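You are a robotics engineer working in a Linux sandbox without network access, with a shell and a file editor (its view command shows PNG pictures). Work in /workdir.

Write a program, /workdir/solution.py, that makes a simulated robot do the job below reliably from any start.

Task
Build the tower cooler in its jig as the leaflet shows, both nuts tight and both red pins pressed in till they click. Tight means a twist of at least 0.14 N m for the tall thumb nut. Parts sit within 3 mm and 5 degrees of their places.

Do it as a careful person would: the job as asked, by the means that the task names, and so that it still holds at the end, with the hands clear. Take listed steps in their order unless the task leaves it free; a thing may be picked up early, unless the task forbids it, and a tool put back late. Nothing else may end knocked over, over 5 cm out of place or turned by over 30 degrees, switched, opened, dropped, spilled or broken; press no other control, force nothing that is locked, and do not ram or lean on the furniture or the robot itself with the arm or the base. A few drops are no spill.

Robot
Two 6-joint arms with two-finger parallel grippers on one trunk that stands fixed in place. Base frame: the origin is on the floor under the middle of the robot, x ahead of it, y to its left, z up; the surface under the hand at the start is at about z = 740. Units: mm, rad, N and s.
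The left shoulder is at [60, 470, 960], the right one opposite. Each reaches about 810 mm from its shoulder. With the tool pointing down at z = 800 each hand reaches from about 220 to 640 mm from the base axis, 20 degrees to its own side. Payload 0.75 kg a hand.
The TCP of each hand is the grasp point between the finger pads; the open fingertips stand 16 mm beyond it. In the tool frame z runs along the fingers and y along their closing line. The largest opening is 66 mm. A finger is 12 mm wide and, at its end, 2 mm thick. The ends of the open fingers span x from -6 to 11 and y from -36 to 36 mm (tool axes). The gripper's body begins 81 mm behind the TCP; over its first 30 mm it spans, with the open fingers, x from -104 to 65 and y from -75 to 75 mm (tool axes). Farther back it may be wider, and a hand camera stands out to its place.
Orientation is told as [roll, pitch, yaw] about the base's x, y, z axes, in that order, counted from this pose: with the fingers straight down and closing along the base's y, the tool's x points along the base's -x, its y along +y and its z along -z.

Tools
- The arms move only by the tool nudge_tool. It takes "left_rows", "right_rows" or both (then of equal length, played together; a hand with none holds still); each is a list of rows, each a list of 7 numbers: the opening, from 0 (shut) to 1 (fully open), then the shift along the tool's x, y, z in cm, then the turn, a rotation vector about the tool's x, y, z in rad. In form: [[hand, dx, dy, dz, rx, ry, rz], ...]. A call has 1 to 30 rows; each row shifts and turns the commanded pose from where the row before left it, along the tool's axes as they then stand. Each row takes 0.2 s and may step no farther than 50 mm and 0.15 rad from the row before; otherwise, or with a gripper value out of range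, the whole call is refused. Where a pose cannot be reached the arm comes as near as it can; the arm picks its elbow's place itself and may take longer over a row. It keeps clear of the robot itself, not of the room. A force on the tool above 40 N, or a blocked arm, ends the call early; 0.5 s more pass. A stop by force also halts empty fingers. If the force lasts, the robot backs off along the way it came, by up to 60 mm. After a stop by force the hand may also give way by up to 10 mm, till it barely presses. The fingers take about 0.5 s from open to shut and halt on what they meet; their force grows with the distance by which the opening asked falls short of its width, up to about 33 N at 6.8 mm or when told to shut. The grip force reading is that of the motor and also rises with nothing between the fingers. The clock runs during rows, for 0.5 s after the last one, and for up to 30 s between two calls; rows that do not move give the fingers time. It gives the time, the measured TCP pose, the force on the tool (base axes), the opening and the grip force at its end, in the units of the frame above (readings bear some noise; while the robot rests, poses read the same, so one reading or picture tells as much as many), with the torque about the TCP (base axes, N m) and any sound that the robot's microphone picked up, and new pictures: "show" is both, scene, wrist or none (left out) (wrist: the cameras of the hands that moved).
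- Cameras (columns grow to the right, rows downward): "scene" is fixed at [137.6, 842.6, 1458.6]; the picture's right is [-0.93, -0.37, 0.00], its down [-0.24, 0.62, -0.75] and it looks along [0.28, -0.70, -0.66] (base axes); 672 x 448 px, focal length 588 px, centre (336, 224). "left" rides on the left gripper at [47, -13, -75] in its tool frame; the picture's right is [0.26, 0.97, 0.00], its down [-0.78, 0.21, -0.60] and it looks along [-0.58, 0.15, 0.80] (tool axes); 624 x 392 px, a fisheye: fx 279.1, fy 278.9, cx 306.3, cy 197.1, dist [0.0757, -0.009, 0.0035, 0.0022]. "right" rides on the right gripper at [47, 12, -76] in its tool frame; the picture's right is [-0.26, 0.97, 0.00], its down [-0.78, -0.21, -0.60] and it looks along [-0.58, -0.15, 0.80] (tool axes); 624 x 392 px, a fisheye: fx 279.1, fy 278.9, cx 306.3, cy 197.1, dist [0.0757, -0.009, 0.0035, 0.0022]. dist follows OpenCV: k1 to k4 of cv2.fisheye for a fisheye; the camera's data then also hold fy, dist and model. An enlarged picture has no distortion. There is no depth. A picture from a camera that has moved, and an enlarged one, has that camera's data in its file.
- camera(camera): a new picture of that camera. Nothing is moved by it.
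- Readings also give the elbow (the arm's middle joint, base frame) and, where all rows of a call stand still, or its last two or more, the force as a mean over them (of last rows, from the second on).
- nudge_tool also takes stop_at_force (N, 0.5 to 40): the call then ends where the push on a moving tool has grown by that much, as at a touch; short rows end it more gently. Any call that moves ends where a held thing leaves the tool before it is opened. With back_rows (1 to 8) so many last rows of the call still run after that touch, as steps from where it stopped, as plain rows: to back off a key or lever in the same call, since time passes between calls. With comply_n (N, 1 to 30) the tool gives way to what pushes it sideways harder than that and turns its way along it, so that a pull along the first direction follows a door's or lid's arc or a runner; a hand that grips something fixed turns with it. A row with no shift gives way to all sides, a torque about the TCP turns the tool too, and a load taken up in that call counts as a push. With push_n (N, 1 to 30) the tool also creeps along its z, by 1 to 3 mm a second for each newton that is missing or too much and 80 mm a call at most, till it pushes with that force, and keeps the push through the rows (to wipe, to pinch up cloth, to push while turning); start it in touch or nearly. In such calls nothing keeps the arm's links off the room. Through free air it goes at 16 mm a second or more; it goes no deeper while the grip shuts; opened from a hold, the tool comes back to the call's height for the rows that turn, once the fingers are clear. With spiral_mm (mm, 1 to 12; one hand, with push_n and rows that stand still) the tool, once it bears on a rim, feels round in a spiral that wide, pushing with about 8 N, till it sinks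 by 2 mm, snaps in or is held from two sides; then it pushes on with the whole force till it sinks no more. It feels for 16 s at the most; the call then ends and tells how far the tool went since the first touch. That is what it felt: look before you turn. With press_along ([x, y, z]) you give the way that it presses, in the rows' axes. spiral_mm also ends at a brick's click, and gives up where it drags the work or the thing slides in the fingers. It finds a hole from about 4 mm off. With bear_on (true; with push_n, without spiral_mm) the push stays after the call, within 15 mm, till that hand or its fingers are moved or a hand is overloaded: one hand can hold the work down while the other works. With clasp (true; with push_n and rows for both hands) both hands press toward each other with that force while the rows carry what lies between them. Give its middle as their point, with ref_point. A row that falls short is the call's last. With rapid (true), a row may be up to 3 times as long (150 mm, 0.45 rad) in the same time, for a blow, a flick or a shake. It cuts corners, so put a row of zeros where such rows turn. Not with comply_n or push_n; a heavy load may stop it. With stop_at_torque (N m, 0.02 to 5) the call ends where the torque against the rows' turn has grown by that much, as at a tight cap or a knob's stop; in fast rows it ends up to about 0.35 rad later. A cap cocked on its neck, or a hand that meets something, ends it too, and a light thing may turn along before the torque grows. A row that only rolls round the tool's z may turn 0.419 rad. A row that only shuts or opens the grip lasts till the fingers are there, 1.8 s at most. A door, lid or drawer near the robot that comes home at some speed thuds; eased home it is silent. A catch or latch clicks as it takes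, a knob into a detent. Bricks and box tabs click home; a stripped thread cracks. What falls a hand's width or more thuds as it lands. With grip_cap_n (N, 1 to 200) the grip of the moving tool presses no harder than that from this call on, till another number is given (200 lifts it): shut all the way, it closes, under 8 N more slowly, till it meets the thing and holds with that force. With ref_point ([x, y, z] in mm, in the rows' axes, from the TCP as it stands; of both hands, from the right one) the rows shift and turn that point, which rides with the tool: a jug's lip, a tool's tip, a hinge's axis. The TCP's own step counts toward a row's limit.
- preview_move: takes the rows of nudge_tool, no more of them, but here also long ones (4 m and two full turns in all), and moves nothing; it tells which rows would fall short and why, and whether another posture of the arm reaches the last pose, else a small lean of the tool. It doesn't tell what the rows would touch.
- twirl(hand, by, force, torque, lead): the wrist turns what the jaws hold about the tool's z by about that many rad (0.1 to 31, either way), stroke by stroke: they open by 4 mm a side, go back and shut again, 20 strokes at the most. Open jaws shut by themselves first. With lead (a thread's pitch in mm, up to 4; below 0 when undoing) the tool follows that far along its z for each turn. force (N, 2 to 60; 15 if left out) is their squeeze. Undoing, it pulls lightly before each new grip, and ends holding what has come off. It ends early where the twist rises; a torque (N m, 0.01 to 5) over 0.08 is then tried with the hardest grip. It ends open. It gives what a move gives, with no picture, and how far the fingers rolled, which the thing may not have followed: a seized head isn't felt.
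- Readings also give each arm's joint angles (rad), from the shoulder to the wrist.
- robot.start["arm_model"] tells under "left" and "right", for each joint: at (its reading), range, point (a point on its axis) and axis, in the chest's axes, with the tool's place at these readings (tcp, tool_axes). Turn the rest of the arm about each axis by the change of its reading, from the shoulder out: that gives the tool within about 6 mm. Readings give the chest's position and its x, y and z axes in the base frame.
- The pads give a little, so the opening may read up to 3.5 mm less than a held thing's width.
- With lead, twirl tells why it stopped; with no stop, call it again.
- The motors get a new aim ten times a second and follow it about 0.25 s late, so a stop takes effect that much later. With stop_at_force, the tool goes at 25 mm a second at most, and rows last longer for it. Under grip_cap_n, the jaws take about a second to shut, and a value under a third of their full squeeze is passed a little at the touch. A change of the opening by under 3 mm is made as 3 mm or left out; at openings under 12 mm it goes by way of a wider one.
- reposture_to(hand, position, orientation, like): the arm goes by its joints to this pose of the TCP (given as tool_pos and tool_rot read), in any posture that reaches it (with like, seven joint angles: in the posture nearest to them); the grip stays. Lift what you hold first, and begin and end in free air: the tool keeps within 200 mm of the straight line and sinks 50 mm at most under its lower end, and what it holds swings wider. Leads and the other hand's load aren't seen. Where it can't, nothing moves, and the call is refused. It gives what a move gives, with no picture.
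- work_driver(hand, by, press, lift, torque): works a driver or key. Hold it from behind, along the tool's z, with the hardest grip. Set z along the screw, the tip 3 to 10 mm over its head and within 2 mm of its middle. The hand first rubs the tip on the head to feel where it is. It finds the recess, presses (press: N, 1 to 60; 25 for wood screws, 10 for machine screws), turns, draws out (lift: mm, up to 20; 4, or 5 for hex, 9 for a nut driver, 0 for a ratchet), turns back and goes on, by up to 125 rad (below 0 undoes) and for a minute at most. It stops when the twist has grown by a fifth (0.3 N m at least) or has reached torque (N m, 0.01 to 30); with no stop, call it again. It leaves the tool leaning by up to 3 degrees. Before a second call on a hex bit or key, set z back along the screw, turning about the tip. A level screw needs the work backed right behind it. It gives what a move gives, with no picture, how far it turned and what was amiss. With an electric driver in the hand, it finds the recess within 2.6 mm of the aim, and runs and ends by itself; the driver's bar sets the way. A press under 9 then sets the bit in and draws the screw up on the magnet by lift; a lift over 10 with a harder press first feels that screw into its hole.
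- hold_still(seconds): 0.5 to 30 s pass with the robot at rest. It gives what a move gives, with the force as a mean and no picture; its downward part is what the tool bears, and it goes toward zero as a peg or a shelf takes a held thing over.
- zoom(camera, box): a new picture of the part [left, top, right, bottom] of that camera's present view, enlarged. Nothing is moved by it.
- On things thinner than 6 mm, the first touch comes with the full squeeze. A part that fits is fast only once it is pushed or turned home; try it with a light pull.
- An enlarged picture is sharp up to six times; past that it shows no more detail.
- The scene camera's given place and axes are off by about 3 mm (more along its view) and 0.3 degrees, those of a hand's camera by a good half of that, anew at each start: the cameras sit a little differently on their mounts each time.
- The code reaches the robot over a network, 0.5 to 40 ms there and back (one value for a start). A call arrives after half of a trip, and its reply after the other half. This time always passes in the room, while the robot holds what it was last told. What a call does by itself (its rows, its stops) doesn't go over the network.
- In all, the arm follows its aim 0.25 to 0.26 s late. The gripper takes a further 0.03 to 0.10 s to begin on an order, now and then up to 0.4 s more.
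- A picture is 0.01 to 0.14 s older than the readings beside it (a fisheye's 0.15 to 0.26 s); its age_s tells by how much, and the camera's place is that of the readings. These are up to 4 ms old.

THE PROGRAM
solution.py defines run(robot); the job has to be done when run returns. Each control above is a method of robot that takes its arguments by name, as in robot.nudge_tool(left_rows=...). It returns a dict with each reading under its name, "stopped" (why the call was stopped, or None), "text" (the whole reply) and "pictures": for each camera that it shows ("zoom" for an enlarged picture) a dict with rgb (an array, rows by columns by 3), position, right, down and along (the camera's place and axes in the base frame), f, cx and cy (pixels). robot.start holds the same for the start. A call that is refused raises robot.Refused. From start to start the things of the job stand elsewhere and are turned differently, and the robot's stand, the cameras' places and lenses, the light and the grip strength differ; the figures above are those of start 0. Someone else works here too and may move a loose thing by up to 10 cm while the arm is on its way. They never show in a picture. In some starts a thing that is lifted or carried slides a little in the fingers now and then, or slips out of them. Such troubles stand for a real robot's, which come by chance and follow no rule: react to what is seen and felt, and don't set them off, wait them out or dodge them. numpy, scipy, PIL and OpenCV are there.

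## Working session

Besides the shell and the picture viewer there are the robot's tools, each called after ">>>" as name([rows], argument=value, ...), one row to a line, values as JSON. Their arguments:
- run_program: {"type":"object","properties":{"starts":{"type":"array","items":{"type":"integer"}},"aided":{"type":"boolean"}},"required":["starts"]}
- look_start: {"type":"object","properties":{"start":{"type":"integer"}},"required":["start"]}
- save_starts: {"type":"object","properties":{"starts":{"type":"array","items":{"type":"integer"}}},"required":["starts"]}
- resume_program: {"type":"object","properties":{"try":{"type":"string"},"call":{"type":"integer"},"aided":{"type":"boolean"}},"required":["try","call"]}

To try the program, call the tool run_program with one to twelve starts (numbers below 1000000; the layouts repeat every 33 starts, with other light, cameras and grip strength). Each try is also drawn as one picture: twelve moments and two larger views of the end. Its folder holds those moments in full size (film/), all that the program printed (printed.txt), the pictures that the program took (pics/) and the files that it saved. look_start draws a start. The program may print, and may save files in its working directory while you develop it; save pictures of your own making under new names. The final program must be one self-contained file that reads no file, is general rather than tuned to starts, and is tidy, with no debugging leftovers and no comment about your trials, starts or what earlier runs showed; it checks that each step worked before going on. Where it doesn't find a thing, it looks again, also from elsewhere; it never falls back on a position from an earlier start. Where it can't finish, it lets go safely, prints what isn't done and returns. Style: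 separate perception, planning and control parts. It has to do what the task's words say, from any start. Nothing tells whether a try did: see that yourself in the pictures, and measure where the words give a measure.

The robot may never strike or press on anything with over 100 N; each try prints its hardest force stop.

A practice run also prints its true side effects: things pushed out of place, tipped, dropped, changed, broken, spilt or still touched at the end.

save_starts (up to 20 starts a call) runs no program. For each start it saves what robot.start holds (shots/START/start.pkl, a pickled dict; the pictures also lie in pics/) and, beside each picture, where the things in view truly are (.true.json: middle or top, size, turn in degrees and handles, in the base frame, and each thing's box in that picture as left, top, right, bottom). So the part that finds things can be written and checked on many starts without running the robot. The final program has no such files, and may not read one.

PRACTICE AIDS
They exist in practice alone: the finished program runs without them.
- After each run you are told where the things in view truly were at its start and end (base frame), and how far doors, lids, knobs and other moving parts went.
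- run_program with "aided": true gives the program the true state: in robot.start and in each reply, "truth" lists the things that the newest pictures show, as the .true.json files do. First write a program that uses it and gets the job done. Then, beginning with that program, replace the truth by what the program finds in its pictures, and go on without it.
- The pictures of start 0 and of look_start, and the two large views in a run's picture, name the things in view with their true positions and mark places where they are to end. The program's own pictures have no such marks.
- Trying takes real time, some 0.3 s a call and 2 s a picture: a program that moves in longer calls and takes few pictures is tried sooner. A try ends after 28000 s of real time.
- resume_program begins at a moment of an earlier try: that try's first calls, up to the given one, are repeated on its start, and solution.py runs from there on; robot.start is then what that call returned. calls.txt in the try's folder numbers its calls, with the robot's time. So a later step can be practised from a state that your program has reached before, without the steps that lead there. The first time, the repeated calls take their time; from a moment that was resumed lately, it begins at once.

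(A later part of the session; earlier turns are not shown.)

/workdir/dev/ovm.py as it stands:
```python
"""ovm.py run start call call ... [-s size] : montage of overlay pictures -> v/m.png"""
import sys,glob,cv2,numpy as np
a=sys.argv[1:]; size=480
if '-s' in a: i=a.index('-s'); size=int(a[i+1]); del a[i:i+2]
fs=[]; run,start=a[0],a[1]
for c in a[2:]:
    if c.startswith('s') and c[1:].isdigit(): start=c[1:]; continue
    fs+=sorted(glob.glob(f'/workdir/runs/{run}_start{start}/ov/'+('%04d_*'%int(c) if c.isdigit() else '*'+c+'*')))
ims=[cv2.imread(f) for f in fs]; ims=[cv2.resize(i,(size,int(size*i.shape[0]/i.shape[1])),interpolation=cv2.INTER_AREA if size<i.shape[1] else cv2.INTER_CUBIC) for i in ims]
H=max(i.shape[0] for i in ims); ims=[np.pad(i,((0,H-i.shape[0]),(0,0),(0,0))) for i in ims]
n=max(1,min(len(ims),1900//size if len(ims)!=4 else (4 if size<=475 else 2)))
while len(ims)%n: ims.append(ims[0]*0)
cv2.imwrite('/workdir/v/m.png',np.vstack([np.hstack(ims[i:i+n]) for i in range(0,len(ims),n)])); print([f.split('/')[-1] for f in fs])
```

```bash
cd /workdir; for s in 115 181 214; do echo == $s; n=$(grep -n "STOPPED.*force on the tool" runs/038_start$s/log.txt | head -1 | cut -d: -f1); sed -n "$((n-22)),$((n+8))p" runs/038_start$s/log.txt | cut -c1-200; done
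```

```text
== 115
[394 585]   centre [-4.25 -0.3  -2.65] [ 0.08  0.    0.67 -0.02 -1.06  0.  ] [-0.04  1.14  1.39 -0.22 -0.28 -0.42]
[395 586] wrung 6.18 4 0.051 20.7 33.0 [-8.9  8.1 -0.1] False [ 2.35 -1.09  0.2 ]
[396 587] wrung 6.17 4 0.083 20.7 33.1 [-0.1  0.2 -2. ] False [ 1.64 -1.3   0.11]
[397 588] wrung 6.16 4 0.142 20.9 32.9 [-9.5  9.4 -1.9] False [ 0.99 -1.4  -0.56]
[398 588]   centre [2.99 1.52 2.75] [ 0.04  0.    0.93 -0.03 -1.19  0.  ] [ 0.01  1.15  0.36 -0.    0.06 -0.63]
[399 590] wrung 6.15 25 0.147 21.7 20.7 [ 7.  -7.4  8.8] False [-0.19 -0.19 -0.95]
[400 593]   centre [-2.87 -0.54 -2.88] [ 0.04  0.    0.66 -0.02 -1.02  0.  ] [-0.09  1.42  0.83  0.1  -0.08 -1.  ]
[401 595] wrung 6.09 25 0.282 21.0 19.1 [-4.4  3.8 -0.9] False [3.63 0.08 1.38]
[402 597]   centre [-0.98  0.05 -0.73] [ 0.04  0.    0.59 -0.02 -1.    0.  ] [-0.07  1.51  0.4   0.11  0.29 -0.49]
[403 598] wrung 6.03 25 0.361 21.1 18.3 [ 6.7 -5.4  5.6] False [ 3.2  -0.01  2.48]
[404 600]   centre [-0.29  0.15 -0.49] [ 0.03  0.    0.55 -0.02 -0.95  0.  ] [ 0.    1.63  0.13 -0.15  0.42 -0.17]
[405 602] wrung 5.98 25 0.271 21.4 19.0 [ 6.7 -5.8  7.6] False [ 2.01 -0.09  1.39]
[406 605]   centre [ 0.69 -0.07 -0.37] [ 0.03  0.    0.51 -0.02 -0.82  0.  ] [ 0.    1.44  0.58 -0.18 -0.19 -0.16]
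[407 606] wrung 5.92 4 0.074 20.6 33.2 [ 4.9 -4.   6.6] False [-1.26 -0.33 -0.19]
[408 607] wrung 5.91 4 0.112 20.7 32.7 [-3.   2.3  0.5] False [-1.21 -0.77 -0.32]
[409 608] wrung 5.9 4 0.202 20.7 33.1 [ 5.3 -4.7  5.9] False [-1.68 -1.08  0.25]
[410 610]   centre [0.88 0.83 0.55] [ 0.01  0.    0.57 -0.03 -0.81  0.  ] [ 0.03  1.77 -0.34 -0.06  0.59  0.17]
[411 611] wrung 5.89 25 0.32 21.4 20.8 [ 5.3 -6.   2.1] False [ 2.48 -0.07  1.18]
[412 613]   centre [5.52 0.07 6.07] [ 0.04  0.    1.12 -0.04 -1.2   0.  ] [-0.07  1.37 -0.76 -0.04  0.89 -0.2 ]
[413 615] wrung 5.83 25 0.104 21.6 19.9 [-0.4  0.3  3. ] False [-1.55 -0.36 -2.39]
[414 616] twists 5.77 0.15 [ 0.26  0.15  0.06  0.21 -0.06]
[415 618] EXTRA nudge_tool {'stopped in row 5 (left hand)': 'the force on the tool passed its limit at 40 N (the readings are from after the stop); the commanded pose is now the measured one'}
[415 618] STOPPED nudge_tool stopped in row 5 (left hand): the force on the tool passed its limit at 40 N (the readings are from after the stop); the commanded pose is now the measured one
[416 618] TROUBLE Mishap('the left arm was stopped: stopped in row 5 (left hand): the force on the tool passed its limit at 40 N (the readings are from after the stop); the commanded pose is now the m
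[419 620] jig fit 0.36 208 [509.02   3.74 740.11]
[419 620] seated fit 0.61 131 [ 0.9 -0.3  7.4  0.9  1.4 -0.9]
[419 620] stroke 31 597 -0.5 3.0655896816813883
[419 620] screw left 25.0 26.06253016114858 595.3705420620678
[421 623] jig fit 0.37 134 [509.07   3.66 740.11]
[421 623] pick fit thumb nut 0.25 160 [0. 0. 0. 0. 0. 0.]
[422 624]   eased [-0.04  1.48  2.05] 2.7
== 181
[421 622]   eased [ 0.28 -0.13 -0.51] 1.4
[422 623]   centre [-1.51  2.13 -3.54] [-0.06  0.   -0.32  0.    0.35  0.  ] [0.08 2.42 0.06 0.22 0.08 0.52]
[423 624]   centre [-2.3   0.7  -1.34] [-0.09  0.   -0.44 -0.    0.33  0.  ] [ 0.05  2.17  0.38  0.27  0.23 -0.62]
[424 625]   centre [-1.25  2.   -1.37] [-0.14  0.   -0.56 -0.01  0.35  0.  ] [0.17 2.26 0.28 0.1  0.33 0.97]
[425 626]   centre [-1.1   0.03 -1.09] [-0.15  0.   -0.66 -0.01  0.41  0.  ] [ 0.06  2.19  0.5   0.26  0.07 -0.74]
[426 628]   centre [-0.93  0.32 -1.53] [-0.15  0.   -0.8  -0.    0.56  0.  ] [ 0.06  2.22  0.63  0.25 -0.15  0.45]
[427 629]   centre [-3.43 -0.7  -2.06] [-0.14  0.   -1.    0.    0.54  0.  ] [ 0.01  1.97  1.44  0.32 -0.31 -0.94]
[428 630]   centre [ 0.14 -0.37 -0.72] [-0.13  0.   -1.06  0.01  0.68  0.  ] [ 0.    2.13  0.97  0.32 -0.43  0.13]
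[429 631]   centre [-0.45 -0.08 -0.41] [-0.13  0.   -1.1   0.01  0.71  0.  ] [ 0.02  2.06  1.12  0.3  -0.39 -1.03]
[430 633] wrung 6.3 25 0.476 21.0 19.6 [ 2.3 -2.2  0.2] False [2.39 0.69 0.54]
[431 635]   centre [-0.81 -0.03  0.49] [-0.13  0.   -1.06  0.01  0.54  0.  ] [ 0.    2.07  0.93  0.36  0.07 -0.88]
[432 637] wrung 6.24 25 0.591 21.0 19.1 [ 3.4 -4.5  4.1] False [ 2.7   0.93 -0.83]
[433 638]   centre [ 2.54 -0.55  3.77] [-0.1   0.   -0.71  0.    0.19  0.  ] [ 0.    1.75  0.82  0.06  0.12 -0.32]
[434 640] wrung 6.18 25 0.243 21.5 19.0 [ 5.2 -4.6  3.1] False [-1.98  0.28 -3.05]
[435 642]   centre [ 2.8  -0.18  2.25] [-0.09  0.   -0.51 -0.    0.12  0.  ] [-0.03  1.69  0.96  0.32 -0.34 -0.33]
[436 643] wrung 6.12 4 0.132 21.0 29.2 [-0.4 -0.3  0.6] False [-2.3   0.44 -2.43]
[437 644] wrung 6.11 4 0.143 21.0 28.8 [-2.2  1.7 -0.7] False [-2.28  0.35 -2.54]
[438 644] wrung 6.1 4 0.189 21.0 29.1 [-1.1  0.1 -0.7] False [-2.52  0.08 -2.65]
[439 645]   centre [3.36 0.25 2.96] [-0.08  0.   -0.23 -0.01 -0.01  0.  ] [-0.04  1.83  0.28  0.32  0.14 -0.81]
[440 647] wrung 6.09 25 0.368 21.5 18.4 [ 6.8 -6.8  6.8] False [ 0.35  0.52 -0.97]
[441 649] twists 6.03 0.15 [0.55 0.11 0.04 0.27]
[442 650] EXTRA nudge_tool {'stopped in row 5 (left hand)': 'the force on the tool passed its limit at 40 N (the readings are from after the stop); the commanded pose is now the measured one'}
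[442 650] STOPPED nudge_tool stopped in row 5 (left hand): the force on the tool passed its limit at 40 N (the readings are from after the stop); the commanded pose is now the measured one
[443 651] TROUBLE Mishap('the left arm was stopped: stopped in row 5 (left hand): the force on the tool passed its limit at 40 N (the readings are from after the stop); the commanded pose is now the m
[446 653] jig fit 0.51 200 [508.5    4.57 740.08]
[446 653] seated fit 0.57 132 [ 0.5 -0.3  5.8  1.2  1.4  0.1]
[446 653] stroke 31 597 -0.5 3.0655896816813883
[446 653] screw left 25.0 26.015749994020624 594.3537173304237
[448 656] jig fit 0.45 157 [508.52   4.53 740.07]
[448 656] pick fit thumb nut 0.62 152 [ 0.2 -0.1 -0.8  0.1  0.2 -0.2]
[449 657]   eased [0.21 1.13 2.86] 3.3
== 214
[572 905]   centre [1.22 0.87 0.01] [ 0.01  0.    2.   -0.1  -1.77  0.  ] [ 0.06  0.93  0.55 -0.11 -0.23 -0.57]
[573 906] wrung 5.11 25 0.075 20.7 29.8 [-3.4  2.5  1.1] False [-0.13 -2.04 -0.07]
[574 908]   centre [0.13 0.06 0.6 ] [ 0.01  0.    2.   -0.1  -1.86  0.  ] [ 0.05  0.88  0.53 -0.23  0.09 -0.22]
[575 910] wrung 5.05 25 0.005 21.0 30.5 [-1.5  0.2  0.6] False [-2.75 -0.91 -2.54]
[576 911]   centre [0.12 0.84 0.08] [-0.01  0.    2.   -0.11 -1.86  0.  ] [ 0.04  0.93  0.54  0.07  0.04 -0.88]
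[577 913] wrung 5.0 25 0.13 20.6 30.2 [ 0.1 -2.1  3.4] False [-0.13 -0.98  0.52]
[578 914]   centre [ 0.16 -1.33 -0.32] [ 0.03  0.    1.97 -0.09 -1.79  0.  ] [-0.08  0.95  0.6  -0.05 -0.08 -0.38]
[579 915] wrung 4.94 25 0.074 20.5 30.0 [-2.   0.4  4.1] False [-0.62 -1.7   0.5 ]
[580 916]   centre [ 1.7  -0.3   2.08] [ 0.05  0.    2.   -0.1  -1.97  0.  ] [-0.08  0.8   0.41  0.03  0.16 -0.38]
[581 918] wrung 4.88 25 0.034 20.6 30.2 [-4.   1.9  0.6] False [-2.54 -1.13 -1.89]
[582 920]   centre [ 0.15  1.17 -0.29] [ 0.01  0.    1.98 -0.1  -1.9   0.  ] [ 0.07  0.99  0.49 -0.05  0.1  -0.4 ]
[583 922] wrung 4.82 25 0.056 21.1 30.0 [ 0.1 -0.1  0.8] False [-1.35 -1.15 -1.26]
[584 923]   centre [1.18 1.24 0.97] [-0.03  0.    2.   -0.12 -1.94  0.  ] [ 0.08  1.07  0.04  0.04  0.45 -0.71]
[585 924] wrung 4.76 25 0.022 20.6 30.0 [-0.3 -1.1  2.3] False [-1.91 -0.8  -0.52]
[586 926]   centre [0.82 0.06 0.02] [-0.03  0.    2.   -0.12 -1.86  0.  ] [ 0.01  1.13  0.13  0.11  0.3  -0.49]
[587 927] wrung 4.7 25 0.099 20.4 29.6 [-7.2  4.2  0. ] False [-0.8  -1.46 -0.75]
[588 929]   centre [ 0.59 -0.5   0.86] [-0.01  0.    2.   -0.11 -1.94  0.  ] [ 0.01  0.83  0.58 -0.11  0.07 -0.47]
[589 931] wrung 4.64 25 0.13 18.7 29.9 [-3.5  1.6  2.3] False [-1.59 -1.7  -0.01]
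[590 932]   centre [1.48 0.79 0.44] [-0.03  0.    2.   -0.12 -1.86  0.  ] [ 0.11  1.13 -0.   -0.17  0.32 -0.37]
[591 934] wrung 4.58 25 0.19 0.0 23.7 [-6.2 -0.6  1.4] False [-2.27 -9.62 -0.17]
[592 935] twists 4.58 0.09 [0.11]
[593 936] EXTRA nudge_tool {'stopped in row 5 (left hand)': 'the force on the tool passed its limit at 40 N (the readings are from after the stop); the commanded pose is now the measured one'}
[593 936] STOPPED nudge_tool stopped in row 5 (left hand): the force on the tool passed its limit at 40 N (the readings are from after the stop); the commanded pose is now the measured one
[594 937] TROUBLE Mishap('the left arm was stopped: stopped in row 5 (left hand): the force on the tool passed its limit at 40 N (the readings are from after the stop); the commanded pose is now the m
[597 939] jig fit 0.4 193 [509.67   4.46 740.11]
[597 939] seated fit 0.36 141 [ 0.  -0.   6.3  0.   0.   0. ]
[599 944] jig fit 0.49 500 [509.63   4.4  740.11]
[599 944] seated fit 0.16 185 [ 0.  -0.   6.3  0.   0.   0. ]
[601 947] jig fit 0.54 461 [509.62   4.42 740.11]
[601 947] seated fit 0.2 182 [ 0.  -0.   6.3  0.   0.   0. ]
[604 955] jig fit 0.46 500 [509.58   4.44 740.1 ]
```

```bash
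cd /workdir; cat /tmp/a.py; python3 /tmp/a.py 038_start181:419:446 | cut -c1-230; grep -n "EXTRA" runs/038_start181/log.txt | sed -n 1,20p | cut -c1-250
```

```text
import pickle, numpy as np, sys
np.set_printoptions(precision=2,suppress=True,linewidth=220)
def show(run,a,b):
    for n,name,cmd,goal,rd,head,trail,F,T,load in pickle.load(open(f'/workdir/runs/{run}/arm.pkl','rb')):
        if a<=n<=b: print(n,name[0],'cmd-rd',np.degrees(cmd-rd),'trail',np.degrees(trail),'goal-rd',np.degrees(goal-rd),head.astype(int),F)
    print(np.degrees(rd))
for a in sys.argv[1:]:
    r,x,y=a.split(':'); show(r,int(x),int(y))
419 l cmd-rd [-0.04 -0.55 -0.95 -0.46 -0.19  0.41] trail [ 0.05 -0.47 -0.86 -0.43  0.03  0.3 ] goal-rd [-0.09 -0.08 -0.1  -0.03 -0.22  0.11] [ 1  1 -1 -1  1  1] [-8.0, 7.2, 0.4]
420 l cmd-rd [-0.06 -0.41 -1.27 -0.28 -0.02  0.32] trail [-0.   -0.49 -0.89 -0.45 -0.06  0.35] goal-rd [-0.06  0.08 -0.38  0.17  0.05 -0.04] [ 1  1 -1 -1  1  1] [-7.1, 6.3, 0.8]
421 l cmd-rd [-0.07 -0.69 -0.69 -0.19 -0.2   0.24] trail [-0.04 -0.47 -1.05 -0.36 -0.04  0.34] goal-rd [-0.03 -0.22  0.36  0.17 -0.16 -0.09] [ 1  1 -1 -1  1  1] [-8.4, 5.7, 1.4]
422 l cmd-rd [-0.08 -2.42 -0.06 -0.22 -0.08 -0.52] trail [ 0.12 -0.42 -0.6  -0.1   0.12  0.15] goal-rd [-0.08 -0.48  0.29 -0.22 -0.04 -0.52] [ 1  1 -1 -1  1  1] [8.6, -7.8, 0.2]
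423 l cmd-rd [-0.05 -2.17 -0.38 -0.27 -0.23  0.62] trail [ 0.12 -0.42 -0.6  -0.1   0.12  0.15] goal-rd [ 0.01 -0.23  0.29 -0.27 -0.54  0.62] [ 1  1 -1 -1  1  1] [1.4, 1.1, -0.6]
424 l cmd-rd [-0.17 -2.26 -0.28 -0.1  -0.33 -0.97] trail [ 0.12 -0.42 -0.6  -0.1   0.12  0.15] goal-rd [-0.08 -0.32  0.52 -0.09 -0.62 -0.97] [ 1  1 -1 -1  1  1] [-2.7, 0.2, -1.0]
425 l cmd-rd [-0.06 -2.19 -0.5  -0.26 -0.07  0.74] trail [ 0.12 -0.42 -0.6  -0.1   0.12  0.15] goal-rd [ 0.08 -0.25  0.42 -0.25 -0.38  0.74] [ 1  1 -1 -1  1  1] [1.7, -2.8, -1.4]
426 l cmd-rd [-0.06 -2.22 -0.63 -0.25  0.15 -0.45] trail [ 0.12 -0.42 -0.6  -0.1   0.12  0.15] goal-rd [ 0.08 -0.28  0.38 -0.24 -0.22 -0.45] [ 1  1 -1 -1  1  1] [6.9, -7.4, 0.6]
427 l cmd-rd [-0.01 -1.97 -1.44 -0.32  0.31  0.94] trail [ 0.12 -0.42 -0.6  -0.1   0.12  0.15] goal-rd [ 0.14 -0.03 -0.28 -0.32 -0.21  0.94] [ 1  1 -1 -1  1  1] [-1.1, 0.3, -1.0]
428 l cmd-rd [-0.   -2.13 -0.97 -0.32  0.43 -0.13] trail [ 0.12 -0.42 -0.6  -0.1   0.12  0.15] goal-rd [ 0.14 -0.19  0.38 -0.33 -0.06 -0.13] [ 1  1 -1 -1  1  1] [6.8, -7.7, 0.4]
429 l cmd-rd [-0.02 -2.06 -1.12 -0.3   0.39  1.03] trail [ 0.12 -0.42 -0.6  -0.1   0.12  0.15] goal-rd [ 0.11 -0.12  0.29 -0.31 -0.25  1.03] [ 1  1 -1 -1  1  1] [7.6, -5.8, -0.8]
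430 l cmd-rd [ 0.04 -1.38 -0.78 -0.4   0.65 -2.  ] trail [ 0.12 -0.42 -0.6  -0.1   0.12  0.15] goal-rd [ 0.17 -0.1   0.22 -0.21 -0.68 -2.  ] [ 1  1 -1 -1  1  1] [2.3, -2.2, 0.2]
431 l cmd-rd [-0.   -2.07 -0.93 -0.36 -0.07  0.88] trail [ 0.12 -0.42 -0.6  -0.1   0.12  0.15] goal-rd [ 0.13 -0.13  0.53 -0.37 -0.74  0.88] [ 1  1 -1 -1  1  1] [-1.7, 1.3, -0.6]
432 l cmd-rd [ 0.08 -1.28 -0.66 -0.43  0.02 -2.2 ] trail [ 0.12 -0.42 -0.6  -0.1   0.12  0.15] goal-rd [ 0.21  0.    0.3  -0.24 -1.13 -2.2 ] [ 1  1 -1 -1  1  1] [3.4, -4.5, 4.1]
433 l cmd-rd [-0.   -1.75 -0.82 -0.06 -0.12  0.32] trail [ 0.12 -0.42 -0.6  -0.1   0.12  0.15] goal-rd [ 0.13  0.19  0.59 -0.07 -0.62  0.32] [ 1  1 -1 -1  1  1] [0.3, -0.3, -0.3]
434 l cmd-rd [ 0.04 -1.2   0.05 -0.56  0.15 -1.01] trail [ 0.12 -0.42 -0.6  -0.1   0.12  0.15] goal-rd [ 0.14  0.08  0.66 -0.37 -0.66 -1.01] [ 1  1 -1 -1  1  1] [5.2, -4.6, 3.1]
435 l cmd-rd [ 0.03 -1.69 -0.96 -0.32  0.34  0.33] trail [ 0.12 -0.42 -0.6  -0.1   0.12  0.15] goal-rd [ 0.12  0.25  0.11 -0.32  0.19  0.33] [ 1  1 -1 -1  1  1] [5.1, -3.4, 0.2]
436 l cmd-rd [ 0.02 -1.75 -0.58 -0.26 -0.01 -0.38] trail [ 0.12 -0.42 -0.6  -0.1   0.12  0.15] goal-rd [ 0.11  0.19  0.27 -0.25 -0.09 -0.38] [ 1  1 -1 -1  1  1] [-0.4, -0.3, 0.6]
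437 l cmd-rd [ 0.06 -1.67 -0.74 -0.43  0.09 -0.65] trail [ 0.12 -0.42 -0.6  -0.1   0.12  0.15] goal-rd [ 0.14  0.27  0.12 -0.42  0.01 -0.65] [ 1  1 -1 -1  1  1] [-2.2, 1.7, -0.7]
438 l cmd-rd [ 0.04 -1.64 -0.76 -0.45  0.14 -0.69] trail [ 0.12 -0.42 -0.6  -0.1   0.12  0.15] goal-rd [ 0.12  0.29  0.1  -0.45  0.06 -0.69] [ 1  1 -1 -1  1  1] [-1.1, 0.1, -0.7]
439 l cmd-rd [ 0.04 -1.83 -0.28 -0.32 -0.14  0.81] trail [ 0.12 -0.42 -0.6  -0.1   0.12  0.15] goal-rd [ 0.12  0.11  0.58 -0.31 -0.22  0.81] [ 1  1 -1 -1  1  1] [5.2, -4.5, -0.1]
440 l cmd-rd [ 0.07 -1.11 -0.16 -0.49  0.36 -1.3 ] trail [ 0.12 -0.42 -0.6  -0.1   0.12  0.15] goal-rd [ 0.15  0.17 -0.03 -0.28 -0.24 -1.3 ] [ 1  1 -1 -1  1  1] [6.8, -6.8, 6.8]
441 l cmd-rd [ 0.04 -1.83 -0.18 -0.41 -0.33  0.8 ] trail [ 0.12 -0.42 -0.6  -0.1   0.12  0.15] goal-rd [ 0.12  0.11  0.4  -0.39 -0.27  0.8 ] [ 1  1 -1 -1  1  1] [4.3, -3.4, 1.0]
442 l cmd-rd [-0.28 -7.27  2.4  -0.31  1.43 -1.08] trail [-0.12 -3.39 -0.1   0.1  -0.2  -0.15] goal-rd [-0.16 -3.88  2.5  -0.41  1.63 -0.93] [-1 -1  1  1 -1 -1] [-6.5, 5.1, -0.9]
445 l cmd-rd [ 0.   -3.16 -1.    0.3   0.26 -0.22] trail [ 0.12 -3.41 -0.6  -0.1   0.12  0.15] goal-rd [-0.12  0.25 -0.4   0.4   0.14 -0.37] [ 1 -1 -1 -1  1  1] [-0.7, 1.5, -2.6]
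[ -0.46 -30.56 123.75   1.65  85.21  57.13]
345:[270 371] EXTRA nudge_tool {'stopped in row 6 (left hand)': 'the torque grew by the amount asked; the commanded pose is now the measured one'}
353:[277 380] EXTRA nudge_tool {'stopped in row 8 (left hand)': 'the torque grew by the amount asked; the commanded pose is now the measured one'}
367:[290 407] EXTRA nudge_tool {'stopped in row 10 (left hand)': 'the held thing left the tool; the commanded pose is now the measured one'}
385:[307 424] EXTRA nudge_tool {'stopped in row 5 (left hand)': 'the torque grew by the amount asked; the commanded pose is now the measured one'}
425:[350 525] EXTRA nudge_tool {'stopped in row 9 (right hand)': 'the held thing left the tool; the commanded pose is now the measured one'}
544:[442 650] EXTRA nudge_tool {'stopped in row 5 (left hand)': 'the force on the tool passed its limit at 40 N (the readings are from after the stop); the commanded pose is now the measured one'}
628:[522 764] EXTRA nudge_tool {'stopped in row 4 (left hand)': 'the torque grew by the amount asked; the commanded pose is now the measured one'}
689:[577 843] EXTRA nudge_tool {'stopped in row 1 (left hand)': 'the held thing left the tool; the commanded pose is now the measured one'}
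792:[634 920] EXTRA nudge_tool {'stopped in row 5 (left hand)': 'the held thing left the tool; the commanded pose is now the measured one'}
892:[694 1006] EXTRA nudge_tool {'stopped in row 5 (left hand)': 'the held thing left the tool; the commanded pose is now the measured one'}
1136:[844 1186] EXTRA nudge_tool {'stopped in row 2 (left hand)': 'the held thing left the tool; the commanded pose is now the measured one'}
1410:[1062 1434] EXTRA nudge_tool {'heard': 'snap'}
1492:[1136 1522] EXTRA nudge_tool {'heard': 'snap'}
```

```bash
cd /workdir; sed -n '/^441 /,+1p' runs/038_start181/calls.txt | cut -c1-1500; head -c 600 runs/038_start181/calls.txt; ls runs/038_start181/ov | sed -n 1,200p | tr '\n' ' ' | cut -c1-2500
```

```text
441 649.0 s nudge_tool
442 650.4 s nudge_tool
1 0.8 s reposture_to
2 1.5 s reposture_to
3 4.0 s nudge_tool
4 6.0 s nudge_tool
5 6.0 s zoom
6 10.2 s nudge_tool
7 10.2 s zoom
8 16.8 s nudge_tool
9 17.7 s nudge_tool
10 17.8 s zoom
11 21.0 s nudge_tool
12 21.0 s zoom
13 23.1 s nudge_tool
14 23.1 s zoom
15 25.0 s nudge_tool
16 25.1 s zoom
17 27.0 s nudge_tool
18 27.0 s zoom
19 29.0 s nudge_tool
20 29.0 s zoom
21 34.8 s nudge_tool
22 38.3 s nudge_tool
23 38.3 s zoom
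24 41.2 s nudge_tool
25 41.2 s zoom
26 45.3 s nudge_tool
27 45.3 s zoom
28 49.3 s nudge_tool
29 49.4 s zoom
30 52.2 s nudge_tool
31 52.2 s zoom
32 54.1 s nudge_tool
33 54.2 s zoom
30007_calibrate1.jpg 0010_calibrate2.jpg 0012_calibrate3.jpg 0025_calibrate4.jpg 0027_calibrate5.jpg 0029_calibrate6.jpg 0037_survey0.jpg 0037_survey1.jpg 0037_survey2.jpg 0037_survey3.jpg 0037_survey4.jpg 0037_survey7.jpg 0037_survey8.jpg 0037_survey9.jpg 0039_pick5.jpg 0048_over6.jpg 0052_over7.jpg 0066_seated8.jpg 0067_peek.jpg 0069_pick9.jpg 0078_over0.jpg 0082_over1.jpg 0095_seated2.jpg 0096_peek.jpg 0098_pick3.jpg 0107_over4.jpg 0111_over5.jpg 0124_seated6.jpg 0125_peek.jpg 0127_pick7.jpg 0136_over8.jpg 0140_over9.jpg 0153_over0.jpg 0168_seated1.jpg 0169_peek.jpg 0170_seated2.jpg 0171_seated3.jpg 0172_seated4.jpg 0175_pick5.jpg 0184_over6.jpg 0188_over7.jpg 0197_seated8.jpg 0198_peek.jpg 0202_pick9.jpg 0213_over0.jpg 0217_over1.jpg 0223_over2.jpg 0226_seated3.jpg 0229_pick4.jpg 0294_pick5.jpg 0320_seated6.jpg 0321_peek.jpg 0324_pick7.jpg 0341_pick8.jpg 0355_scan9.jpg 0357_pick0.jpg 0376_pick1.jpg 0385_over2.jpg 0389_over3.jpg 0401_over4.jpg 0410_over5.jpg 0413_seated6.jpg 0415_pick7.jpg 0446_seated8.jpg 0448_pick9.jpg 0466_seated0.jpg 0469_seated1.jpg 0471_pick2.jpg 0506_seated3.jpg 0509_seated4.jpg 0511_pick5.jpg 0563_seated6.jpg 0566_seated7.jpg 0567_peek.jpg 0569_pick8.jpg 0582_scan9.jpg 0586_examine0.jpg 0586_examine1.jpg 0588_pick2.jpg 0597_over3.jpg 0601_over4.jpg 0622_seated5.jpg 0623_peek.jpg 0625_pick6.jpg 0639_scan7.jpg 0643_examine8.jpg 0643_examine9.jpg 0645_seated0.jpg 0647_pick1.jpg 0656_over2.jpg 0660_over3.jpg 0681_seated4.jpg 0682_peek.jpg 0685_pick5.jpg 0699_scan6.jpg 0703_examine7.jpg 0703_examine8.jpg 0705_seated9.jpg 0708_pick0.jpg 0718_over1.jpg 0722_over2.jpg 0739_seated3.jpg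 0740_peek.jpg 0742_pick4.jpg 0751_over5.jpg 0755_over6.jpg 0771_seated7.jpg 0772_peek.jpg 0774_pick8.jpg 0783_over9.jpg 0787_over0.jpg 0802_seated1.jpg 0803_peek.jpg 0806_pick2.jpg 0815_over3.jpg 0819_over4.jpg 0833_seated5.jpg 0834_peek.jpg 0837_pick6.jpg 0849_scan7.jpg 0853_examine8.jpg 0853_examine9.jpg 0855_seated0.jpg 0857_pick1.jpg 0866_over2.jpg 0870_over3.jpg 0882_seated4.jpg 0883_peek.jpg 0885_pick5.jpg 0895_over6.jpg 0899_over7.jpg 0910_seated8.jpg 0911_peek.jpg 0914_pick9.jpg 0923_over0.jpg 0927_over1.jpg 0939_seated2.jpg 0940_peek.jpg 0942_pick3.jpg 0951_over4.jpg 0974_seated5.jpg 0977_pick6.jpg 0989_over7.jpg 0993_over8.jpg 1003_seated9.jpg 1004_peek.jpg 1005_seated0.jpg 1008_pick1.jpg 1017_over2.jpg 1021_over3.jpg 1030_over4.jpg 1033_seated5.jpg 1035_pick6.jpg 1052_seated7.jpg 1054_pick8.jpg 1065_seated9.jpg 1066_peek.jpg 1067_seated0.jpg 1069
```

```bash
cd /workdir; grep -n "CHECKPOINT\|screw\|TROUBLE\|twists\|MOVE\|seated fit\|pick fit\|jig fit\|stroke" runs/038_start214/log.txt | sed -n '/CHECKPOINT 6/,$p' | head -60 | cut -c1-170; grep "wrung" runs/038_start214/log.txt | awk '{c=substr($1,2)+0; if (c>400 && c<592) print}' | cut -c1-120; ls runs/038_start214/ov | awk -F_ '$1>330 && $1<640' | tr '\n' ' '
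```

```text
416:[340 472] CHECKPOINT 6 call 340 cpu 36 wall 897
417:[340 472] MOVE thumb nut [ 672.73 -336.81  751.01] right relay 21.3 [ 386.53 -136.53  751.  ] lean 18.0 100.0
420:[343 512] pick fit thumb nut 0.52 392 [ 0.   3.8 -0.5  0.2 -0.2 -0. ]
430:[357 531] MOVE thumb nut [ 374.69 -125.55  751.  ] right relay 20.2 [390. -85. 740.] lean 40.0 50.0
433:[359 546] pick fit thumb nut 0.57 386 [ 0.3 -0.9  2.9 -0.7 -0.1  0. ]
444:[374 564] MOVE thumb nut [389.95 -84.28 756.3 ] left direct 17.3 lean 31.0 31.0
446:[378 578] pick fit thumb nut 0.43 355 [ 1.3 -1.4 -0.  -0.  -0.   2.1]
453:[387 588] jig fit 0.56 151 [509.74   4.59 740.08]
460:[391 591] jig fit 0.5 147 [509.75   4.57 740.08]
482:[403 600] jig fit 0.44 158 [509.57   4.68 740.07]
492:[408 606] TROUBLE Mishap('the thumb nut would not go into its seat') 
500:[420 625] MOVE thumb nut [554.86 100.67 756.3 ] left direct 22.7 lean 31.0 31.0
503:[422 629] TROUBLE Mishap('the thumb nut lies otherwise than it seemed') 
504:[424 631] MOVE thumb nut [536.31 127.72 756.29] left relay 27.3 [351.24 155.06 751.  ] lean 45.0 135.0
506:[426 659] pick fit thumb nut 0.64 379 [-1.   0.3  0.   0.  -0.   1.6]
520:[443 679] MOVE thumb nut [345.54 139.13 751.  ] left relay 22.4 [390. -85. 740.] lean 40.0 50.0
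523:[445 691] pick fit thumb nut 0.62 384 [-0.5 -0.1  0.2  0.  -0.2  0. ]
532:[458 706] MOVE thumb nut [390.25 -95.99 756.3 ] right direct 19.3 lean 31.0 31.0
535:[461 716] pick fit thumb nut 0.02 278 [0. 0. 0. 0. 0. 0.]
536:[461 716] TROUBLE Misplaced('the thumb nut is not where it was') 
546:[465 723] MOVE thumb nut [ 390.04 -140.3   750.01] right relay 21.6 [390. -85. 740.] lean 34.0 45.0
549:[467 733] pick fit thumb nut 0.59 389 [ 0.3  0.2  1.4  0.3  0.1 -0.1]
560:[482 751] MOVE thumb nut [390.51 -83.2  756.3 ] right direct 19.3 lean 31.0 31.0
563:[484 758] pick fit thumb nut 0.52 334 [-0.4 -0.9 -0.   0.   0.  -1.5]
570:[494 774] jig fit 0.41 130 [509.44   4.51 740.09]
577:[498 778] jig fit 0.45 138 [509.41   4.49 740.09]
600:[509 786] jig fit 0.43 109 [509.42   4.53 740.09]
603:[512 790] jig fit 0.42 218 [509.43   4.54 740.09]
604:[512 790] seated fit 0.59 193 [0.7 1.9 5.7 0.4 0.5 0.2]
605:[512 790] stroke 31 597 -0.5 3.0655896816813883
606:[514 800] screw left 25.0 26.082341273876448 595.0712253112956
607:[516 804] jig fit 0.43 147 [509.51   4.48 740.09]
608:[516 804] pick fit thumb nut 0.27 181 [0. 0. 0. 0. 0. 0.]
686:[592 935] twists 4.58 0.09 [0.11]
689:[594 937] TROUBLE Mishap('the left arm was stopped: stopped in row 5 (left hand): the force on the tool passed its limit at 40 N (the readings are from after the stop
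690:[597 939] jig fit 0.4 193 [509.67   4.46 740.11]
691:[597 939] seated fit 0.36 141 [ 0.  -0.   6.3  0.   0.   0. ]
692:[599 944] jig fit 0.49 500 [509.63   4.4  740.11]
693:[599 944] seated fit 0.16 185 [ 0.  -0.   6.3  0.   0.   0. ]
694:[601 947] jig fit 0.54 461 [509.62   4.42 740.11]
695:[601 947] seated fit 0.2 182 [ 0.  -0.   6.3  0.   0.   0. ]
696:[604 955] jig fit 0.46 500 [509.58   4.44 740.1 ]
697:[604 955] seated fit 0.17 184 [-0. -0.  9.  0.  0.  0.]
698:[606 959] jig fit 0.57 455 [509.55   4.42 740.1 ]
699:[606 959] seated fit 0.29 164 [ 0. -0.  3.  0.  0.  0.]
700:[606 959] TROUBLE Misplaced('the thumb nut is not where it was') 
715:[614 981] pick fit thumb nut 0.48 401 [-4.8  2.4  0.4 -0.1 14.3  0.5]
738:[627 1005] pick fit thumb nut 0.62 407 [-5.2 -0.8 -0.  -4.1 14.   1. ]
761:[642 1031] pick fit thumb nut 0.61 402 [-4.6 -0.9  0.  -4.  13.2 -0.9]
783:[656 1056] pick fit thumb nut 0.62 395 [-4.3 -0.3  1.2 -3.5 12.  -2.1]
805:[670 1080] pick fit thumb nut 0.53 404 [-3.9 -0.2 -0.1 -3.1 10.5  2.7]
828:[684 1107] pick fit thumb nut 0.65 383 [-4.8 -0.5 -0.4 -3.8 13.4 -1.4]
849:[697 1132] pick fit thumb nut 0.6 394 [-4.  -0.6  0.  -4.3 12.1 -0.2]
870:[710 1157] pick fit thumb nut 0.62 385 [-4.2 -0.8  0.2 -3.8 12.1  1.1]
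891:[723 1180] pick fit thumb nut 0.59 402 [-4.2 -0.4 -0.2 -3.5 12.9  4.2]
913:[737 1205] pick fit thumb nut 0.56 376 [-3.4  0.  -0.2 -1.4 10.4 -0.9]
934:[752 1233] pick fit thumb nut 0.56 242 [ 2.  -0.3 -1.3  1.6 -5.8  0.5]
956:[769 1266] pick fit thumb nut 0.61 217 [0.  1.  0.8 1.7 0.1 0. ]
975:[783 1286] TROUBLE Misplaced('the thumb nut seems to be out of reach') 
992:[789 1294] TROUBLE ValueError('max() iterable argument is empty') Traceback (most recent call last):
[527 816] wrung 6.3 25 0.191 20.6 19.9 [ 0.5 -1.6  1.2] False [ 3.14 -0.99 -0.86]
[529 820] wrung 6.24 25 0.065 20.9 17.5 [-4.4  2.2  4.6] False [-4.47 -3.6  -7.59]
[531 824] wrung 6.18 25 0.086 21.0 17.7 [-2.7  0.6  6.1] False [-0.67 -5.06 -2.47]
[533 829] wrung 6.12 25 0.131 21.0 25.3 [ 3.8 -5.3 10.3] False [-2.5  -3.29 -3.17]
[535 834] wrung 6.06 25 0.148 20.7 18.0 [ 2.2 -3.5  9.2] False [-0.69 -4.13 -2.22]
[537 837] wrung 6.0 25 0.137 20.8 20.2 [ 2.1 -6.1 10.8] False [-0.33 -3.81 -1.05]
[539 842] wrung 5.94 25 0.117 20.8 18.0 [ 3.9 -7.3  8.9] False [-0.65 -5.29 -0.57]
[541 846] wrung 5.88 25 0.044 21.0 23.6 [-2.  -1.4  9.5] False [-2.87 -4.41 -3.35]
[544 852] wrung 5.83 25 -0.005 20.7 18.1 [ 9.2 -7.7 -2.5] True [ 1.51 -2.55 -0.17]
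[546 855] wrung 5.83 25 0.1 20.6 20.4 [ 0.8 -3.7  7.6] False [-0.76 -5.56 -0.08]
[548 860] wrung 5.77 25 0.157 21.0 18.3 [ 3.9 -4.   6.5] False [ 0.6  -3.32  0.4 ]
[550 864] wrung 5.71 25 0.158 21.1 28.0 [-1.7 -0.8  6. ] False [ 1.07 -2.72  0.41]
[552 868] wrung 5.65 25 0.197 20.8 18.3 [ 6.4 -7.6  9.9] False [ 1.34 -2.42  0.73]
[554 872] wrung 5.59 25 0.165 20.7 17.5 [ 4.7 -6.   9.2] False [ 0.27 -4.65 -0.13]
[556 877] wrung 5.53 25 0.085 20.8 17.9 [-1.8 -1.1  5.5] False [-0.22 -5.56 -0.45]
[558 881] wrung 5.47 25 0.178 21.0 23.3 [ 4.3 -6.   4.8] False [ 0.89 -3.15  0.48]
[561 886] wrung 5.41 25 -0.007 20.8 17.6 [ 9.3 -7.8 -2. ] True [ 0.68 -3.01  0.03]
[563 890] wrung 5.41 25 0.109 20.7 17.9 [-0.1 -3.   5.9] False [-0.99 -6.5  -0.52]
[565 894] wrung 5.35 25 0.173 21.0 18.3 [ 3.  -2.6  5.3] False [ 0.73 -3.83  0.31]
[567 898] wrung 5.29 25 0.044 21.2 30.1 [ 0.4 -0.8  1.7] False [-2.24 -1.78 -2.28]
[569 901] wrung 5.23 25 0.066 20.6 30.3 [-3.8  2.   0. ] False [-0.73 -4.3  -0.62]
[571 903] wrung 5.17 25 0.056 20.7 30.0 [ 2.7 -3.6  0.8] False [-1.39 -1.07 -0.56]
[573 906] wrung 5.11 25 0.075 20.7 29.8 [-3.4  2.5  1.1] False [-0.13 -2.04 -0.07]
[575 910] wrung 5.05 25 0.005 21.0 30.5 [-1.5  0.2  0.6] False [-2.75 -0.91 -2.54]
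[577 913] wrung 5.0 25 0.13 20.6 30.2 [ 0.1 -2.1  3.4] False [-0.13 -0.98  0.52]
[579 915] wrung 4.94 25 0.074 20.5 30.0 [-2.   0.4  4.1] False [-0.62 -1.7   0.5 ]
[581 918] wrung 4.88 25 0.034 20.6 30.2 [-4.   1.9  0.6] False [-2.54 -1.13 -1.89]
[583 922] wrung 4.82 25 0.056 21.1 30.0 [ 0.1 -0.1  0.8] False [-1.35 -1.15 -1.26]
[585 924] wrung 4.76 25 0.022 20.6 30.0 [-0.3 -1.1  2.3] False [-1.91 -0.8  -0.52]
[587 927] wrung 4.7 25 0.099 20.4 29.6 [-7.2  4.2  0. ] False [-0.8  -1.46 -0.75]
[589 931] wrung 4.64 25 0.13 18.7 29.9 [-3.5  1.6  2.3] False [-1.59 -1.7  -0.01]
[591 934] wrung 4.58 25 0.19 0.0 23.7 [-6.2 -0.6  1.4] False [-2.27 -9.62 -0.17]
0339_seated5.jpg 0340_peek.jpg 0343_pick6.jpg 0359_pick7.jpg 0378_pick8.jpg 0387_over9.jpg 0391_over0.jpg 0403_over1.jpg 0426_pick2.jpg 0445_pick3.jpg 0461_pick4.jpg 0465_scan5.jpg 0467_pick6.jpg 0484_pick7.jpg 0494_over8.jpg 0498_over9.jpg 0509_over0.jpg 0512_seated1.jpg 0516_pick2.jpg 0597_seated3.jpg 0599_seated4.jpg 0601_seated5.jpg 0604_seated6.jpg 0606_seated7.jpg 0611_scan8.jpg 0614_pick9.jpg 0625_scan0.jpg 0627_pick1.jpg 
```

```bash
cd /workdir; python3 dev/ovm.py 038 214 340 512 516 597 599 601 604 606 614 -s 480
```

```text
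['0340_peek.jpg', '0512_seated1.jpg', '0516_pick2.jpg', '0597_seated3.jpg', '0599_seated4.jpg', '0601_seated5.jpg', '0604_seated6.jpg', '0606_seated7.jpg', '0614_pick9.jpg']
```

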